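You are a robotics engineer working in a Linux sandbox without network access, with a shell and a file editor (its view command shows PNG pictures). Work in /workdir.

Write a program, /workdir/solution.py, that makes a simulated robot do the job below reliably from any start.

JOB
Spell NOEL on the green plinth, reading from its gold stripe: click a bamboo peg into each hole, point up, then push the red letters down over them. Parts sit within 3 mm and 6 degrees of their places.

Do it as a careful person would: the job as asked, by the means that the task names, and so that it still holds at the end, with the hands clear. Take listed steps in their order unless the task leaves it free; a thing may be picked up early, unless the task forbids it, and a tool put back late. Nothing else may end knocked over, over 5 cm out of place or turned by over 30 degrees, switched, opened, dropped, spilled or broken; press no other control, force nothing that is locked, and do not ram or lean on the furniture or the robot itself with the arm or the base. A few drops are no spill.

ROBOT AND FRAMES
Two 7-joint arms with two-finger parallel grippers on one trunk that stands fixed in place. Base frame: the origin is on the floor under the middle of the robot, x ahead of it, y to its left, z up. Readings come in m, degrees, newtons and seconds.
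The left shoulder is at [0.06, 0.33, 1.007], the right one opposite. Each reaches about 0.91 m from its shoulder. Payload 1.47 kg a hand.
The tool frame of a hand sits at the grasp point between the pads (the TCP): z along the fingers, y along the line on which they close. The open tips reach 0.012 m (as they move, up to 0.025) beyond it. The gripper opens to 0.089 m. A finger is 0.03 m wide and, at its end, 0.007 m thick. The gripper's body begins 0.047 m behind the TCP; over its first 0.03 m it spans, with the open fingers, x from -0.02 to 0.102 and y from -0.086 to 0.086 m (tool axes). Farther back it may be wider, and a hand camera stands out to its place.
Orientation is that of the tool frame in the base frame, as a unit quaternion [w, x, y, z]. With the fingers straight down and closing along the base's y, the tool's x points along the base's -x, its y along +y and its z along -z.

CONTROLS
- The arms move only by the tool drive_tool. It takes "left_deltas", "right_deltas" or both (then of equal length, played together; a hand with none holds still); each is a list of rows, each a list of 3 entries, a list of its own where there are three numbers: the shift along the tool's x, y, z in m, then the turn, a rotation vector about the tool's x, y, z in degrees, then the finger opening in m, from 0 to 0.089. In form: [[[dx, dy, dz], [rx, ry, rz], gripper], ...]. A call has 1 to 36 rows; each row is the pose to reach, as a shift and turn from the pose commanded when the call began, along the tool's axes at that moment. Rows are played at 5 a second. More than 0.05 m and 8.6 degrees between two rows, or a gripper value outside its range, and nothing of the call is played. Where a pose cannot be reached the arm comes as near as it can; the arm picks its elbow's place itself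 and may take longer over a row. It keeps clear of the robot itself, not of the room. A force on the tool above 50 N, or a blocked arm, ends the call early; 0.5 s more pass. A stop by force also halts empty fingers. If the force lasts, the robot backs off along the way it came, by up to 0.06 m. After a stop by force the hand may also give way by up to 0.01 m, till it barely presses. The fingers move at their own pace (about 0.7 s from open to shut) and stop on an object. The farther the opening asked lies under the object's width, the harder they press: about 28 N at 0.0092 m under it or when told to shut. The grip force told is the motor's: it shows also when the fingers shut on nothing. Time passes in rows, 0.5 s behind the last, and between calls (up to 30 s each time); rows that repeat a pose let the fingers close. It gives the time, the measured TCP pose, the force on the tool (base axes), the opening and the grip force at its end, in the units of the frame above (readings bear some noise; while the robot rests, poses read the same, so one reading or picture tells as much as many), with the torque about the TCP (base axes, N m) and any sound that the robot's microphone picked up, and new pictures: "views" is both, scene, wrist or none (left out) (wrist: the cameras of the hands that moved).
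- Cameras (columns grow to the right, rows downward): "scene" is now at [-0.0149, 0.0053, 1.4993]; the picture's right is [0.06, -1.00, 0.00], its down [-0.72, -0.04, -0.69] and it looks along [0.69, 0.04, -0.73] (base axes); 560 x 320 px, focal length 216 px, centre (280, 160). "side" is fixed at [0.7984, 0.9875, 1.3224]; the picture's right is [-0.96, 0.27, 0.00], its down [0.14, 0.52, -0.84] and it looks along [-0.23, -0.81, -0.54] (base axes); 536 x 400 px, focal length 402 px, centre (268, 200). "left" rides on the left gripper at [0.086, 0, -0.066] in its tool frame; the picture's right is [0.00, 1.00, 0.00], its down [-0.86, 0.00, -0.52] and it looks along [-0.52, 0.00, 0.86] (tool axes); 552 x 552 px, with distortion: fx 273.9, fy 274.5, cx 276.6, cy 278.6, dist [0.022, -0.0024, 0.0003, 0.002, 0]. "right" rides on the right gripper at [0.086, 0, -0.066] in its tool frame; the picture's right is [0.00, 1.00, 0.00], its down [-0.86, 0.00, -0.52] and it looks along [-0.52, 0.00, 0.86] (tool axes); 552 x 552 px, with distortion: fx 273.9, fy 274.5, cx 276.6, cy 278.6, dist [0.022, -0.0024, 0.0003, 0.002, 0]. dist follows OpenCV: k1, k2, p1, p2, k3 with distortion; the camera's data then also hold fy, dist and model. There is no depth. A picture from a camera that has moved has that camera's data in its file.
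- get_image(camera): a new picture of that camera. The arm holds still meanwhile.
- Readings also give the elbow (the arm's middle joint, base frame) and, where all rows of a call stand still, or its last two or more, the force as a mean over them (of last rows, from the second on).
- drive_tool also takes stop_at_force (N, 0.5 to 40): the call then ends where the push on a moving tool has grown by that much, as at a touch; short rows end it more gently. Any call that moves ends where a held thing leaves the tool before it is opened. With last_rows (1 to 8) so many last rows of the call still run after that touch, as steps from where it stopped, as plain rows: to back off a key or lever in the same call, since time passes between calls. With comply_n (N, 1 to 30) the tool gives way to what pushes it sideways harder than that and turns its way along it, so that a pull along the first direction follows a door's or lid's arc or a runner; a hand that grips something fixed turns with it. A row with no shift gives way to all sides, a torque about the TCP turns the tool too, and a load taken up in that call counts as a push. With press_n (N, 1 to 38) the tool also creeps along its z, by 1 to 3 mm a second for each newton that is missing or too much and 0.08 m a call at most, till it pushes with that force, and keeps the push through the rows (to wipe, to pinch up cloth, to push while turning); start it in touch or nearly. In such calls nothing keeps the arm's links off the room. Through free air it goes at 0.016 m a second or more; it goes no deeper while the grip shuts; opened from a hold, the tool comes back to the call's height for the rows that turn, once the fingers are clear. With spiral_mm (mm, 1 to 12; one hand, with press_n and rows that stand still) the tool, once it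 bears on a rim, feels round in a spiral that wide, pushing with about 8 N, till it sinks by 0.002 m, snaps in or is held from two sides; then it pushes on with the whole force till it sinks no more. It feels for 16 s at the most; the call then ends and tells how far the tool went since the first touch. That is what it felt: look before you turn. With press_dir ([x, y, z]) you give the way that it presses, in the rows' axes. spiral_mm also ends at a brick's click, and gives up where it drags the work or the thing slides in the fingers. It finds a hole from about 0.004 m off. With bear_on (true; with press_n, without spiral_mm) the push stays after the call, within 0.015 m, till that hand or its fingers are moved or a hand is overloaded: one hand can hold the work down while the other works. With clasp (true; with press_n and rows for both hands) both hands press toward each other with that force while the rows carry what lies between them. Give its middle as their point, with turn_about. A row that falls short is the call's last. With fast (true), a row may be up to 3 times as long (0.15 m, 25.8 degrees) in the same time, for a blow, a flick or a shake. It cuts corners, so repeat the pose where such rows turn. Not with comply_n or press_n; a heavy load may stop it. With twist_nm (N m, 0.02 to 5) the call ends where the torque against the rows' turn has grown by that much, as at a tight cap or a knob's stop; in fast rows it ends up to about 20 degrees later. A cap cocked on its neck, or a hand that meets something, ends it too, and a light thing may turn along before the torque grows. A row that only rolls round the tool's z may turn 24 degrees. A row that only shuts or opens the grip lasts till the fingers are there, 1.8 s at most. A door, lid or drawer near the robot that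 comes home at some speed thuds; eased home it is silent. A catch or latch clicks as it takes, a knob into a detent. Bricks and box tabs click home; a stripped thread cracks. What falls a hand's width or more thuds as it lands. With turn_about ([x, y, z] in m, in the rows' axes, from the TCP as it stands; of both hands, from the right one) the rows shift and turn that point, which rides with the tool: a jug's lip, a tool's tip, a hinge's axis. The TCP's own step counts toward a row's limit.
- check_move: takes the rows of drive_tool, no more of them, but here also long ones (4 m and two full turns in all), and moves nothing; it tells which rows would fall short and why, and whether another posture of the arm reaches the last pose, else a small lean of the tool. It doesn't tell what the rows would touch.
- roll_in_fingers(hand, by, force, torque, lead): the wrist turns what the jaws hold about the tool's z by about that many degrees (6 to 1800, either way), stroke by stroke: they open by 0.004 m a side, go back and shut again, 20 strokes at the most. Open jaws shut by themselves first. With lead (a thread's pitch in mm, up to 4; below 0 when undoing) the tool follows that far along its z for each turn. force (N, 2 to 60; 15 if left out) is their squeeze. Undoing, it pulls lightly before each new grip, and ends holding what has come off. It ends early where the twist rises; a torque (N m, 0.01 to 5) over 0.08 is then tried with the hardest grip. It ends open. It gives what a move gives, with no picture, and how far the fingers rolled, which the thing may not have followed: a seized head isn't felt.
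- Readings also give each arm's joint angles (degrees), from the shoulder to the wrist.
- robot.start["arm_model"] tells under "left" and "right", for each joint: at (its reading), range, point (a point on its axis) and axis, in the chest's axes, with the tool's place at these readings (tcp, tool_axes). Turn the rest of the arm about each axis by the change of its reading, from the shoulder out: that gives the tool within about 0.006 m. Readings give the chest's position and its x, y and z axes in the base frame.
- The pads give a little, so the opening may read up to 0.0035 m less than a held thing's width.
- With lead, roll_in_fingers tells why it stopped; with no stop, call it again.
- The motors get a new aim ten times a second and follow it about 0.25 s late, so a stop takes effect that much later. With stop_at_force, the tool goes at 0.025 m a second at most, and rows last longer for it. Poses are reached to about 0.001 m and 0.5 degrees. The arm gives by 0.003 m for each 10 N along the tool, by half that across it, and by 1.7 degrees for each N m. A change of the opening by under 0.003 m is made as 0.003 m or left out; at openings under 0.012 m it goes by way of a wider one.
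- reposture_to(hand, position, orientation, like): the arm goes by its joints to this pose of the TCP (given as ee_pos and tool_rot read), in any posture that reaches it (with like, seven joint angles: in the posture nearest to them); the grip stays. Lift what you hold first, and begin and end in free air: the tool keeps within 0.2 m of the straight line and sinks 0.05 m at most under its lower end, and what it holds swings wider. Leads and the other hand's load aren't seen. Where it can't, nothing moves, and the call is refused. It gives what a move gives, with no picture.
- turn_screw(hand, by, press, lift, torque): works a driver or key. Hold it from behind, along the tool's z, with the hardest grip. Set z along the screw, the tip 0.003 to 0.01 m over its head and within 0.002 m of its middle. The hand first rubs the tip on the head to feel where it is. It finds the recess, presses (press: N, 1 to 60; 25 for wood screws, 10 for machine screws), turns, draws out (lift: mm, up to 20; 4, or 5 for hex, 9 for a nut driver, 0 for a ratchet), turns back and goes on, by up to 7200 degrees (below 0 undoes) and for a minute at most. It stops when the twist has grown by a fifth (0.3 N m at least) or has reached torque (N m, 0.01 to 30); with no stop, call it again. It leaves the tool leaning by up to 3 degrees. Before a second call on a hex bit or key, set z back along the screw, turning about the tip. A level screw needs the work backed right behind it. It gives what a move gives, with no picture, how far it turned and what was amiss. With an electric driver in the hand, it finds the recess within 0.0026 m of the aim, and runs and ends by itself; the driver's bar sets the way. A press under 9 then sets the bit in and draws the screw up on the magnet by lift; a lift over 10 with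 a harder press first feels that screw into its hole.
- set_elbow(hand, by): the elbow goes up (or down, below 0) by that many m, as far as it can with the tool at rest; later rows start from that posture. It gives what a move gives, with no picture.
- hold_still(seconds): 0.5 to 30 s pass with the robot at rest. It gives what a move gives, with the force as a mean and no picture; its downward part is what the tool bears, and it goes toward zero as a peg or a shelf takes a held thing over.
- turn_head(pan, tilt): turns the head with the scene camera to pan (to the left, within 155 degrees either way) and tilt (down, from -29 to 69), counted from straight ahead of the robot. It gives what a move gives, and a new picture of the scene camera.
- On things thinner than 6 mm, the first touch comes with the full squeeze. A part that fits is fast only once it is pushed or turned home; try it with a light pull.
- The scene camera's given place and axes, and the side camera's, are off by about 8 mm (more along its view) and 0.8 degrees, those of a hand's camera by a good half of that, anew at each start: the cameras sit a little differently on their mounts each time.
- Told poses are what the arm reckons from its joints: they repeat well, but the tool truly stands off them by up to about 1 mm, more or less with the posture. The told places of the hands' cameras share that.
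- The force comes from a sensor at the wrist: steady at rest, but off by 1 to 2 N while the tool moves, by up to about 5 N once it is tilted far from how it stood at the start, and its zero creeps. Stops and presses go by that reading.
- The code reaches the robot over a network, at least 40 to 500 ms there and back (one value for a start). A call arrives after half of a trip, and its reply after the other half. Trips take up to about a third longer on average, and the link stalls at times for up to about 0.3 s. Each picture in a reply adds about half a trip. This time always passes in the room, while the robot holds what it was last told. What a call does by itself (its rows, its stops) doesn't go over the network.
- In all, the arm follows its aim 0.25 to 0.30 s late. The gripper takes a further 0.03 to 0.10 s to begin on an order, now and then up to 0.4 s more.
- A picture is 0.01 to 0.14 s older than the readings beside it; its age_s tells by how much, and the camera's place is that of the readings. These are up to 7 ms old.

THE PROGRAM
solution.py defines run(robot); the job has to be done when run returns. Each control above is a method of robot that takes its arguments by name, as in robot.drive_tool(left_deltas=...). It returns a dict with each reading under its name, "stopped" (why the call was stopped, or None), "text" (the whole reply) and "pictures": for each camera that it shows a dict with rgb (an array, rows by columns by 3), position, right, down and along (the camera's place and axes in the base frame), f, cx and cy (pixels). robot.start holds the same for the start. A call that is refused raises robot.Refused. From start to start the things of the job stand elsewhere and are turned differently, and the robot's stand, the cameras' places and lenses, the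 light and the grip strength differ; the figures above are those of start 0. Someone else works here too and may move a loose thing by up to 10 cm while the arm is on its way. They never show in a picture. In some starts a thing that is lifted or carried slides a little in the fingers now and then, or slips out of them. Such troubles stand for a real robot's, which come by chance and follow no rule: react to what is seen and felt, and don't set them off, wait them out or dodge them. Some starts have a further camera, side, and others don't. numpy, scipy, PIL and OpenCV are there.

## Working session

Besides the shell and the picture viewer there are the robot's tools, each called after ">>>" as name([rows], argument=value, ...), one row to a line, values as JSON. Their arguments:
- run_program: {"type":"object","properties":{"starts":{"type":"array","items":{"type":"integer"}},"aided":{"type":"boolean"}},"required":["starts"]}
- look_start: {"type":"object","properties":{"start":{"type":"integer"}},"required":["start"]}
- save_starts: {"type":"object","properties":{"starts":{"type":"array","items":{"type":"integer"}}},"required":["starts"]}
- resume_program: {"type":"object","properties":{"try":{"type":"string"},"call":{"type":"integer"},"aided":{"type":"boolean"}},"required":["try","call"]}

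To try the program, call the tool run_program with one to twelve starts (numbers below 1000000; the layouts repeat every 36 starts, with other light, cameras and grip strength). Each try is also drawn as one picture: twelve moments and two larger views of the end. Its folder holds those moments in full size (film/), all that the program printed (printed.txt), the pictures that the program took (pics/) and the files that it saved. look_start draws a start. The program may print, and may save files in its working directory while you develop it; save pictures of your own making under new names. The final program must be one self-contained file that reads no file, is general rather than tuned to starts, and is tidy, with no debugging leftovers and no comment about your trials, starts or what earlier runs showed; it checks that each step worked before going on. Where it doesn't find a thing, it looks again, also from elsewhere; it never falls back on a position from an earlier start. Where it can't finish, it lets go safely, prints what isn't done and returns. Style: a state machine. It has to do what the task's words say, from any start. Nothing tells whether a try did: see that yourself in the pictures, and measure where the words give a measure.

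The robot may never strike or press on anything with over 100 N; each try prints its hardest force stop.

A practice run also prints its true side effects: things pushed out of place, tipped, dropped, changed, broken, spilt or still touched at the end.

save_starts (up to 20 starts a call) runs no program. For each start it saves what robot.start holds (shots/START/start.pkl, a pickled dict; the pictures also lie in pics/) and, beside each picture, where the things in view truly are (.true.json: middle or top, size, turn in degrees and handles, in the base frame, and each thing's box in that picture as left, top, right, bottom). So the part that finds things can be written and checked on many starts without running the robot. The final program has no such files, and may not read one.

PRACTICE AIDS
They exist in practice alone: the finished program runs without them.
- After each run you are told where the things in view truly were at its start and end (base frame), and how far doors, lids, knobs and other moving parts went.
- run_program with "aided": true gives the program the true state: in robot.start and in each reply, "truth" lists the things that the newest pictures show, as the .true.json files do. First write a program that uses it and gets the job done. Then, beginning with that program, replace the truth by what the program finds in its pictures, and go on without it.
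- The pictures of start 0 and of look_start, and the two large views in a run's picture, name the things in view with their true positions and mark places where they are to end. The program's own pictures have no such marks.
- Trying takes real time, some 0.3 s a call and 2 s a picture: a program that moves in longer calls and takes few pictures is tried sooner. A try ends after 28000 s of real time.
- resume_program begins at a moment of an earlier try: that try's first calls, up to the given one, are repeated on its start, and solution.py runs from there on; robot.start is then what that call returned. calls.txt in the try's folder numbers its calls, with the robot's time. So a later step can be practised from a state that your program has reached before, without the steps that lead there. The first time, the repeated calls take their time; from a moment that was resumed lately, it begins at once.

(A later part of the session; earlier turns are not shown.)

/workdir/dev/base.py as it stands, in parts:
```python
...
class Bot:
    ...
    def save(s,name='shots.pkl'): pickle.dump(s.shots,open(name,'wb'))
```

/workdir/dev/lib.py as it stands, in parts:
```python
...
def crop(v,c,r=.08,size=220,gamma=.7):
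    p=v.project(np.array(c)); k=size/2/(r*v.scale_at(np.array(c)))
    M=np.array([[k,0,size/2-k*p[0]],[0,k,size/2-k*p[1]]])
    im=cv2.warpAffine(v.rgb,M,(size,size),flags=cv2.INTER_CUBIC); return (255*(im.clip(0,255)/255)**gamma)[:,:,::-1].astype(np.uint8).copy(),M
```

>>> run_program(starts=[240,241,242,243,244,245,246,247,248,249,250,251], aided=false)

```text
start 240: the program ran to its end; ended at 595 s after 351 calls; force stops 0; side effects: none; picture: runs/043_start240/film.png
truly, at the start (base frame, m): tall letter n middle [0.787, -0.181, 0.807], turned 136.0 degrees; tall letter o middle [0.676, 0.176, 0.807], turned 76.0 degrees; tall letter e middle [0.701, -0.153, 0.807], turned 171.0 degrees; tall letter l middle [0.666, 0.354, 0.807], turned -100.0 degrees; bamboo peg middle [0.625, 0.25, 0.771], turned -90.0 degrees; bamboo peg middle [0.625, 0.21, 0.771], turned -90.0 degrees; bamboo peg middle [0.625, 0.17, 0.771], turned -90.0 degrees; bamboo peg middle [0.625, 0.13, 0.771], turned -90.0 degrees; bamboo peg middle [0.625, 0.09, 0.771], turned -90.0 degrees; bamboo peg middle [0.625, 0.05, 0.771], turned -90.0 degrees; bamboo peg middle [0.625, 0.01, 0.771], turned -90.0 degrees; sign kit board middle [0.685, 0.13, 0.752], turned -90.0 degrees; sign plinth middle [0.745, 0.13, 0.764], turned -90.0 degrees
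truly, at the end (base frame, m): tall letter n middle [0.745, 0.252, 0.831], turned -90.0 degrees; tall letter o middle [0.745, 0.171, 0.831], turned 90.0 degrees; tall letter e middle [0.745, 0.088, 0.831], turned -90.0 degrees; tall letter l middle [0.745, 0.006, 0.831], turned -90.0 degrees; bamboo peg middle [0.745, 0.277, 0.777], turned -89.0 degrees; bamboo peg middle [0.745, 0.227, 0.777], turned -119.0 degrees; bamboo peg middle [0.745, 0.17, 0.777], turned -91.0 degrees; bamboo peg middle [0.745, 0.109, 0.776], turned -104.0 degrees; bamboo peg middle [0.745, 0.077, 0.776], turned -85.0 degrees; bamboo peg middle [0.745, 0.029, 0.776], turned -89.0 degrees; bamboo peg middle [0.745, -0.012, 0.776], turned -92.0 degrees
NOEL stands on its pegs.

start 241: the program ran to its end; ended at 663 s after 393 calls; force stops 0; side effects: none; picture: runs/043_start241/film.png
truly, at the start (base frame, m): tall letter n middle [0.619, -0.145, 0.807], turned 4.0 degrees; tall letter o middle [0.52, 0.576, 0.775], turned -94.0 degrees; tall letter e middle [0.647, -0.312, 0.755], turned -14.0 degrees; tall letter l middle [0.558, 0.402, 0.807], turned 88.0 degrees; bamboo peg middle [0.525, 0.25, 0.771], turned -90.0 degrees; bamboo peg middle [0.525, 0.21, 0.771], turned -90.0 degrees; bamboo peg middle [0.525, 0.17, 0.771], turned -90.0 degrees; bamboo peg middle [0.525, 0.13, 0.771], turned -90.0 degrees; bamboo peg middle [0.525, 0.09, 0.771], turned -90.0 degrees; bamboo peg middle [0.525, 0.05, 0.771], turned -90.0 degrees; bamboo peg middle [0.525, 0.01, 0.771], turned -90.0 degrees; sign kit board middle [0.585, 0.13, 0.752], turned -90.0 degrees; sign plinth middle [0.645, 0.13, 0.764], turned -90.0 degrees
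truly, at the end (base frame, m): tall letter n middle [0.644, 0.253, 0.831], turned -90.0 degrees; tall letter o middle [0.645, 0.17, 0.831], turned -90.0 degrees; tall letter e middle [0.645, 0.089, 0.831], turned -90.0 degrees; tall letter l middle [0.644, 0.006, 0.831], turned -90.0 degrees; bamboo peg middle [0.645, 0.277, 0.776], turned -90.0 degrees; bamboo peg middle [0.644, 0.227, 0.776], turned -89.0 degrees; bamboo peg middle [0.645, 0.17, 0.776], turned -90.0 degrees; bamboo peg middle [0.645, 0.108, 0.777], turned -90.0 degrees; bamboo peg middle [0.644, 0.076, 0.777], turned -89.0 degrees; bamboo peg middle [0.645, 0.028, 0.777], turned -90.0 degrees; bamboo peg middle [0.644, -0.013, 0.777], turned -86.0 degrees
truly, parts that move: second pink pin box lid turns from 0 (shut) to 95 (open) degrees: -0 at the start, -0 to -0 on the way, -0 at the end
The L has slid in the fingers.
The N has slid in the fingers.
NOEL stands on its pegs.

start 242: the program ran to its end; ended at 702 s after 384 calls; force stops 0; side effects: none; picture: runs/043_start242/film.png
truly, at the start (base frame, m): tall letter n middle [0.602, -0.14, 0.807], turned -13.0 degrees; tall letter o middle [0.831, 0.288, 0.756], turned -96.0 degrees; tall letter e middle [0.737, -0.243, 0.807], turned -33.0 degrees; tall letter l middle [0.597, 0.4, 0.807], turned 50.0 degrees; bamboo peg middle [0.575, 0.15, 0.771], turned -90.0 degrees; bamboo peg middle [0.575, 0.11, 0.771], turned -90.0 degrees; bamboo peg middle [0.575, 0.07, 0.771], turned -90.0 degrees; bamboo peg middle [0.575, 0.03, 0.771], turned -90.0 degrees; bamboo peg middle [0.575, -0.01, 0.771], turned -90.0 degrees; bamboo peg middle [0.575, -0.05, 0.771], turned -90.0 degrees; bamboo peg middle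 [0.575, -0.09, 0.771], turned -90.0 degrees; sign kit board middle [0.635, 0.03, 0.752], turned -90.0 degrees; sign plinth middle [0.695, 0.03, 0.764], turned -90.0 degrees
truly, at the end (base frame, m): tall letter n middle [0.696, 0.152, 0.831], turned -90.0 degrees; tall letter o middle [0.695, 0.07, 0.831], turned -90.0 degrees; tall letter e middle [0.695, -0.012, 0.831], turned -90.0 degrees; tall letter l middle [0.696, -0.094, 0.831], turned -90.0 degrees; bamboo peg middle [0.696, 0.177, 0.776], turned -89.0 degrees; bamboo peg middle [0.696, 0.127, 0.776], turned -88.0 degrees; bamboo peg middle [0.695, 0.07, 0.776], turned -90.0 degrees; bamboo peg middle [0.695, 0.008, 0.776], turned -88.0 degrees; bamboo peg middle [0.695, -0.024, 0.776], turned -87.0 degrees; bamboo peg middle [0.695, -0.072, 0.776], turned -46.0 degrees
truly, parts that move: second pink pin box lid turns from 0 (shut) to 95 (open) degrees: -0 at the start, -0 to -0 on the way, -0 at the end
The N has slid in the fingers.
NOEL stands on its pegs.

start 243: the program ran to its end; ended at 677 s after 360 calls; force stops 0; side effects: none; picture: runs/043_start243/film.png
truly, at the start (base frame, m): tall letter n middle [0.581, -0.277, 0.807], turned -46.0 degrees; tall letter o middle [0.629, 0.133, 0.807], turned -92.0 degrees; tall letter e middle [0.701, -0.281, 0.807], turned 35.0 degrees; tall letter l middle [0.632, 0.271, 0.807], turned 127.0 degrees; bamboo peg middle [0.575, 0.15, 0.771], turned -90.0 degrees; bamboo peg middle [0.575, 0.11, 0.771], turned -90.0 degrees; bamboo peg middle [0.575, 0.07, 0.771], turned -90.0 degrees; bamboo peg middle [0.575, 0.03, 0.771], turned -90.0 degrees; bamboo peg middle [0.575, -0.01, 0.771], turned -90.0 degrees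; bamboo peg middle [0.575, -0.05, 0.771], turned -90.0 degrees; bamboo peg middle [0.575, -0.09, 0.771], turned -90.0 degrees; sign kit board middle [0.635, 0.03, 0.752], turned -90.0 degrees
truly, at the end (base frame, m): tall letter n middle [0.696, 0.153, 0.831], turned -90.0 degrees; tall letter o middle [0.696, 0.071, 0.831], turned -90.0 degrees; tall letter e middle [0.696, -0.011, 0.831], turned -90.0 degrees; tall letter l middle [0.696, -0.093, 0.831], turned -90.0 degrees; bamboo peg middle [0.696, 0.178, 0.776], turned 137.0 degrees; bamboo peg middle [0.696, 0.128, 0.776], turned -74.0 degrees; bamboo peg middle [0.696, 0.071, 0.777], turned -75.0 degrees; bamboo peg middle [0.695, 0.009, 0.776], turned -90.0 degrees; bamboo peg middle [0.695, -0.023, 0.776], turned -88.0 degrees; bamboo peg middle [0.696, -0.071, 0.776], turned -74.0 degrees; bamboo peg middle [0.696, -0.112, 0.776], turned -91.0 degrees
NOEL stands on its pegs.

start 244: the program ran to its end; ended at 600 s after 329 calls; force stops 0; side effects: none; picture: runs/043_start244/film.png
truly, at the start (base frame, m): tall letter n middle [0.547, -0.178, 0.807], turned 176.0 degrees; tall letter o middle [0.47, 0.28, 0.807], turned -89.0 degrees; tall letter e middle [0.698, -0.149, 0.807], turned 5.0 degrees; tall letter l middle [0.499, 0.439, 0.807], turned 4.0 degrees; bamboo peg middle [0.525, 0.25, 0.771], turned -90.0 degrees; bamboo peg middle [0.525, 0.21, 0.771], turned -90.0 degrees; bamboo peg middle [0.525, 0.17, 0.771], turned -90.0 degrees; bamboo peg middle [0.525, 0.13, 0.771], turned -90.0 degrees; bamboo peg middle [0.525, 0.09, 0.771], turned -90.0 degrees; bamboo peg middle [0.525, 0.05, 0.771], turned -90.0 degrees; bamboo peg middle [0.525, 0.01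, 0.771], turned -90.0 degrees; sign kit board middle [0.585, 0.13, 0.752], turned -90.0 degrees; sign plinth middle [0.645, 0.13, 0.764], turned -90.0 degrees
truly, at the end (base frame, m): tall letter n middle [0.646, 0.253, 0.831], turned -90.0 degrees; tall letter o middle [0.645, 0.171, 0.831], turned -90.0 degrees; tall letter e middle [0.645, 0.089, 0.831], turned -90.0 degrees; tall letter l middle [0.645, 0.007, 0.831], turned -90.0 degrees; bamboo peg middle [0.645, 0.278, 0.777], turned -89.0 degrees; bamboo peg middle [0.645, 0.228, 0.777], turned -87.0 degrees; bamboo peg middle [0.645, 0.171, 0.777], turned -87.0 degrees; bamboo peg middle [0.645, 0.109, 0.776], turned -73.0 degrees; bamboo peg middle [0.645, 0.077, 0.776], turned -89.0 degrees; bamboo peg middle [0.645, 0.029, 0.776], turned -89.0 degrees; bamboo peg middle [0.645, -0.012, 0.776], turned -89.0 degrees
NOEL stands on its pegs.

start 245: the program ran to its end; ended at 575 s after 323 calls; force stops 0; side effects: none; picture: runs/043_start245/film.png
truly, at the start (base frame, m): tall letter n middle [0.721, -0.055, 0.807], turned 41.0 degrees; tall letter o middle [0.687, 0.418, 0.807], turned -33.0 degrees; tall letter e middle [0.608, -0.094, 0.807], turned -163.0 degrees; tall letter l middle [0.742, 0.5, 0.807], turned -130.0 degrees; bamboo peg middle [0.575, 0.3, 0.771], turned -90.0 degrees; bamboo peg middle [0.575, 0.26, 0.771], turned -90.0 degrees; bamboo peg middle [0.575, 0.22, 0.771], turned -90.0 degrees; bamboo peg middle [0.575, 0.18, 0.771], turned -90.0 degrees; bamboo peg middle [0.575, 0.14, 0.771], turned -90.0 degrees; bamboo peg middle [0.575, 0.1, 0.771], turned -90.0 degrees; bamboo peg middle [0.575, 0.06, 0.771], turned -90.0 degrees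; sign kit board middle [0.635, 0.18, 0.752], turned -90.0 degrees; sign plinth middle [0.695, 0.18, 0.764], turned -90.0 degrees
truly, at the end (base frame, m): tall letter n middle [0.695, 0.301, 0.831], turned -90.0 degrees; tall letter o middle [0.694, 0.219, 0.831], turned -90.0 degrees; tall letter e middle [0.694, 0.137, 0.831], turned -90.0 degrees; tall letter l middle [0.694, 0.056, 0.831], turned -90.0 degrees; bamboo peg middle [0.695, 0.327, 0.777], turned -90.0 degrees; bamboo peg middle [0.695, 0.277, 0.777], turned -89.0 degrees; bamboo peg middle [0.695, 0.22, 0.776], turned -88.0 degrees; bamboo peg middle [0.694, 0.158, 0.776], turned -89.0 degrees; bamboo peg middle [0.694, 0.126, 0.776], turned -87.0 degrees; bamboo peg middle [0.694, 0.078, 0.776], turned -87.0 degrees; bamboo peg middle [0.694, 0.037, 0.776], turned -91.0 degrees
NOEL stands on its pegs.

start 246: the program ran to its end; ended at 757 s after 464 calls; force stops 0; side effects: none; picture: runs/043_start246/film.png
truly, at the start (base frame, m): tall letter n middle [0.719, -0.061, 0.807], turned 150.0 degrees; tall letter o middle [0.756, 0.549, 0.807], turned 47.0 degrees; tall letter e middle [0.652, -0.163, 0.807], turned -115.0 degrees; tall letter l middle [0.765, 0.477, 0.807], turned 8.0 degrees; bamboo peg middle [0.625, 0.3, 0.771], turned -90.0 degrees; bamboo peg middle [0.625, 0.26, 0.771], turned -90.0 degrees; bamboo peg middle [0.625, 0.22, 0.771], turned -90.0 degrees; bamboo peg middle [0.625, 0.18, 0.771], turned -90.0 degrees; bamboo peg middle [0.625, 0.14, 0.771], turned -90.0 degrees; bamboo peg middle [0.625, 0.1, 0.771], turned -90.0 degrees; bamboo peg middle [0.625, 0.06, 0.771], turned -90.0 degrees
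truly, at the end (base frame, m): tall letter n middle [0.747, 0.303, 0.831], turned -90.0 degrees; tall letter o middle [0.746, 0.22, 0.831], turned -90.0 degrees; tall letter e middle [0.746, 0.139, 0.831], turned -90.0 degrees; tall letter l middle [0.746, 0.057, 0.831], turned -90.0 degrees; bamboo peg middle [0.746, 0.327, 0.776], turned -74.0 degrees; bamboo peg middle [0.746, 0.277, 0.776], turned -89.0 degrees; bamboo peg middle [0.746, 0.22, 0.776], turned -88.0 degrees; bamboo peg middle [0.746, 0.159, 0.776], turned -88.0 degrees; bamboo peg middle [0.746, 0.126, 0.776], turned -88.0 degrees; bamboo peg middle [0.746, 0.079, 0.776], turned -73.0 degrees; bamboo peg middle [0.746, 0.037, 0.777], turned -89.0 degrees
NOEL stands on its pegs.

start 247: the program ran to its end; ended at 562 s after 344 calls; force stops 0; side effects: none; picture: runs/043_start247/film.png
truly, at the start (base frame, m): tall letter n middle [0.736, -0.248, 0.807], turned -175.0 degrees; tall letter o middle [0.534, 0.157, 0.807], turned -73.0 degrees; tall letter e middle [0.62, -0.288, 0.807], turned -133.0 degrees; tall letter l middle [0.729, 0.381, 0.807], turned 105.0 degrees; bamboo peg middle [0.575, 0.2, 0.771], turned -90.0 degrees; bamboo peg middle [0.575, 0.16, 0.771], turned -90.0 degrees; bamboo peg middle [0.575, 0.12, 0.771], turned -90.0 degrees; bamboo peg middle [0.575, 0.08, 0.771], turned -90.0 degrees; bamboo peg middle [0.575, 0.04, 0.771], turned -90.0 degrees; bamboo peg middle [0.575, 0.0, 0.771], turned -90.0 degrees; bamboo peg middle [0.575, -0.04, 0.771], turned -90.0 degrees; sign kit board middle [0.635, 0.08, 0.752], turned -90.0 degrees; sign plinth middle [0.695, 0.08, 0.764], turned -90.0 degrees
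truly, at the end (base frame, m): tall letter n middle [0.694, 0.203, 0.831], turned -90.0 degrees; tall letter o middle [0.695, 0.121, 0.831], turned -89.0 degrees; tall letter e middle [0.695, 0.039, 0.831], turned -89.0 degrees; tall letter l middle [0.696, -0.043, 0.831], turned -89.0 degrees; bamboo peg middle [0.694, 0.228, 0.777], turned -44.0 degrees; bamboo peg middle [0.694, 0.178, 0.776], turned -88.0 degrees; bamboo peg middle [0.695, 0.121, 0.777], turned -91.0 degrees; bamboo peg middle [0.695, 0.059, 0.776], turned -105.0 degrees; bamboo peg middle [0.695, 0.027, 0.776], turned -71.0 degrees; bamboo peg middle [0.695, -0.021, 0.776], turned -61.0 degrees; bamboo peg middle [0.695, -0.062, 0.776], turned -75.0 degrees
NOEL stands on its pegs.

start 248: the program ran to its end; ended at 644 s after 396 calls; force stops 0; side effects: none; picture: runs/043_start248/film.png
truly, at the start (base frame, m): tall letter n middle [0.63, -0.103, 0.807], turned 95.0 degrees; tall letter o middle [0.629, 0.436, 0.755], turned -1.0 degrees; tall letter e middle [0.736, -0.38, 0.807], turned 57.0 degrees; tall letter l middle [0.545, 0.258, 0.807], turned 155.0 degrees; bamboo peg middle [0.575, 0.1, 0.771], turned -90.0 degrees; bamboo peg middle [0.575, 0.06, 0.771], turned -90.0 degrees; bamboo peg middle [0.575, 0.02, 0.771], turned -90.0 degrees; bamboo peg middle [0.575, -0.02, 0.771], turned -90.0 degrees; bamboo peg middle [0.575, -0.06, 0.771], turned -90.0 degrees; bamboo peg middle [0.575, -0.1, 0.771], turned -90.0 degrees; bamboo peg middle [0.575, -0.14, 0.771], turned -90.0 degrees; sign kit board middle [0.635, -0.02, 0.752], turned -90.0 degrees
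truly, at the end (base frame, m): tall letter n middle [0.695, 0.102, 0.831], turned -90.0 degrees; tall letter o middle [0.694, 0.02, 0.831], turned -90.0 degrees; tall letter e middle [0.695, -0.062, 0.831], turned -90.0 degrees; tall letter l middle [0.695, -0.144, 0.831], turned -90.0 degrees; bamboo peg middle [0.694, 0.127, 0.776], turned -88.0 degrees; bamboo peg middle [0.694, 0.077, 0.776], turned -85.0 degrees; bamboo peg middle [0.695, 0.02, 0.776], turned -88.0 degrees; bamboo peg middle [0.695, -0.042, 0.776], turned -91.0 degrees; bamboo peg middle [0.695, -0.074, 0.776], turned -96.0 degrees; bamboo peg middle [0.695, -0.122, 0.776], turned -134.0 degrees; bamboo peg middle [0.695, -0.163, 0.776], turned -62.0 degrees
truly, parts that move: second pink pin box lid turns from 0 (shut) to 95 (open) degrees: -0 at the start, -0 to -0 on the way, -0 at the end
The L has slid in the fingers.
The O has slid in the fingers.
NOEL stands on its pegs.

start 249: the program ran to its end; ended at 576 s after 334 calls; force stops 0; side effects: none; picture: runs/043_start249/film.png
truly, at the start (base frame, m): tall letter n middle [0.565, -0.151, 0.807], turned 2.0 degrees; tall letter o middle [0.565, 0.175, 0.807], turned -83.0 degrees; tall letter e middle [0.675, -0.145, 0.807], turned -169.0 degrees; tall letter l middle [0.493, 0.385, 0.807], turned -128.0 degrees; bamboo peg middle [0.525, 0.2, 0.771], turned -90.0 degrees; bamboo peg middle [0.525, 0.16, 0.771], turned -90.0 degrees; bamboo peg middle [0.525, 0.12, 0.771], turned -90.0 degrees; bamboo peg middle [0.525, 0.08, 0.771], turned -90.0 degrees; bamboo peg middle [0.525, 0.04, 0.771], turned -90.0 degrees; bamboo peg middle [0.525, 0.0, 0.771], turned -90.0 degrees; bamboo peg middle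 [0.525, -0.04, 0.771], turned -90.0 degrees; sign kit board middle [0.585, 0.08, 0.752], turned -90.0 degrees; sign plinth middle [0.645, 0.08, 0.764], turned -90.0 degrees
truly, at the end (base frame, m): tall letter n middle [0.645, 0.203, 0.831], turned -90.0 degrees; tall letter o middle [0.644, 0.121, 0.831], turned -90.0 degrees; tall letter e middle [0.645, 0.039, 0.831], turned -90.0 degrees; tall letter l middle [0.645, -0.043, 0.831], turned -90.0 degrees; bamboo peg middle [0.645, 0.228, 0.776], turned -60.0 degrees; bamboo peg middle [0.645, 0.178, 0.776], turned 138.0 degrees; bamboo peg middle [0.645, 0.121, 0.776], turned -61.0 degrees; bamboo peg middle [0.645, 0.059, 0.776], turned -89.0 degrees; bamboo peg middle [0.645, 0.027, 0.776], turned -121.0 degrees; bamboo peg middle [0.645, -0.021, 0.776], turned -88.0 degrees; bamboo peg middle [0.644, -0.062, 0.777], turned -91.0 degrees
NOEL stands on its pegs.

start 250: the program ran to its end; ended at 750 s after 421 calls; force stops 0; side effects: none; picture: runs/043_start250/film.png
truly, at the start (base frame, m): tall letter n middle [0.578, -0.07, 0.807], turned 71.0 degrees; tall letter o middle [0.586, 0.383, 0.807], turned 125.0 degrees; tall letter e middle [0.673, 0.008, 0.807], turned 105.0 degrees; tall letter l middle [0.679, 0.373, 0.807], turned -162.0 degrees; bamboo peg middle [0.625, 0.2, 0.771], turned -90.0 degrees; bamboo peg middle [0.625, 0.16, 0.771], turned -90.0 degrees; bamboo peg middle [0.625, 0.12, 0.771], turned -90.0 degrees; bamboo peg middle [0.625, 0.08, 0.771], turned -90.0 degrees; bamboo peg middle [0.625, 0.04, 0.771], turned -90.0 degrees; bamboo peg middle [0.625, 0.0, 0.771], turned -90.0 degrees; bamboo peg middle [0.625, -0.04, 0.771], turned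 -90.0 degrees; sign kit board middle [0.685, 0.08, 0.752], turned -90.0 degrees; sign plinth middle [0.745, 0.08, 0.764], turned -90.0 degrees
truly, at the end (base frame, m): tall letter n middle [0.744, 0.202, 0.831], turned -90.0 degrees; tall letter o middle [0.744, 0.12, 0.831], turned 90.0 degrees; tall letter e middle [0.744, 0.037, 0.831], turned -90.0 degrees; tall letter l middle [0.744, -0.045, 0.831], turned -90.0 degrees; bamboo peg middle [0.744, 0.227, 0.776], turned -88.0 degrees; bamboo peg middle [0.744, 0.177, 0.776], turned -88.0 degrees; bamboo peg middle [0.744, 0.12, 0.776], turned -86.0 degrees; bamboo peg middle [0.744, 0.058, 0.777], turned -90.0 degrees; bamboo peg middle [0.744, 0.026, 0.777], turned -89.0 degrees; bamboo peg middle [0.744, -0.022, 0.776], turned 45.0 degrees; bamboo peg middle [0.744, -0.063, 0.776], turned -77.0 degrees
NOEL stands on its pegs.

start 251: the program ran to its end; ended at 659 s after 376 calls; force stops 0; side effects: none; picture: runs/043_start251/film.png
truly, at the start (base frame, m): tall letter n middle [0.536, -0.232, 0.807], turned 127.0 degrees; tall letter o middle [0.578, 0.477, 0.755], turned -178.0 degrees; tall letter e middle [0.655, -0.282, 0.807], turned -12.0 degrees; tall letter l middle [0.521, 0.328, 0.807], turned 151.0 degrees; bamboo peg middle [0.525, 0.15, 0.771], turned -90.0 degrees; bamboo peg middle [0.525, 0.11, 0.771], turned -90.0 degrees; bamboo peg middle [0.525, 0.07, 0.771], turned -90.0 degrees; bamboo peg middle [0.525, 0.03, 0.771], turned -90.0 degrees; bamboo peg middle [0.525, -0.01, 0.771], turned -90.0 degrees; bamboo peg middle [0.525, -0.05, 0.771], turned -90.0 degrees; bamboo peg middle [0.525, -0.09, 0.771], turned -90.0 degrees; sign kit board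 middle [0.585, 0.03, 0.752], turned -90.0 degrees; sign plinth middle [0.645, 0.03, 0.764], turned -90.0 degrees
truly, at the end (base frame, m): tall letter n middle [0.645, 0.154, 0.831], turned -90.0 degrees; tall letter o middle [0.645, 0.072, 0.831], turned 90.0 degrees; tall letter e middle [0.645, -0.011, 0.831], turned -90.0 degrees; tall letter l middle [0.645, -0.092, 0.831], turned -89.0 degrees; bamboo peg middle [0.645, 0.179, 0.776], turned -88.0 degrees; bamboo peg middle [0.645, 0.129, 0.776], turned -89.0 degrees; bamboo peg middle [0.645, 0.072, 0.776], turned -89.0 degrees; bamboo peg middle [0.645, 0.01, 0.776], turned -90.0 degrees; bamboo peg middle [0.645, -0.022, 0.776], turned -88.0 degrees; bamboo peg middle [0.645, -0.07, 0.776], turned -88.0 degrees; bamboo peg middle [0.645, -0.111, 0.776], turned -92.0 degrees
truly, parts that move: fourth red pin box lid turns from 0 (shut) to 95 (open) degrees: -0 at the start, -0 to -0 on the way, -0 at the end
The O has slid in the fingers.
NOEL stands on its pegs.
```

```bash
cd /workdir; cat > dev/ends.py <<'E'
import sys,glob
from PIL import Image, ImageDraw
import numpy as np
runs=sorted(glob.glob(f'/workdir/runs/{sys.argv[1]}_start*')); o=Image.new('RGB',(4*380,3*240))
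for i,r in enumerate(runs):
    a=Image.open(sorted(glob.glob(r+'/film/*.png'))[-1]).convert('RGB'); x=np.array(a).astype(int)
    m=(x[...,0]>2.2*x[...,1])&(x[...,0]>2.2*x[...,2])&(x[...,0]>70); m[:110]=0; ys,xs=np.nonzero(m); cx,cy=np.median(xs),np.median(ys)
    c=a.crop((int(cx-95),int(cy-55),int(cx+95),int(cy+65))).resize((380,240),Image.LANCZOS); ImageDraw.Draw(c).text((4,4),r.split('_')[-1],fill=(255,255,0)); o.paste(c,(i%4*380,i//4*240))
o.save('/tmp/ends.png')
E
python3 dev/ends.py 043
```

```text
(no output)
```

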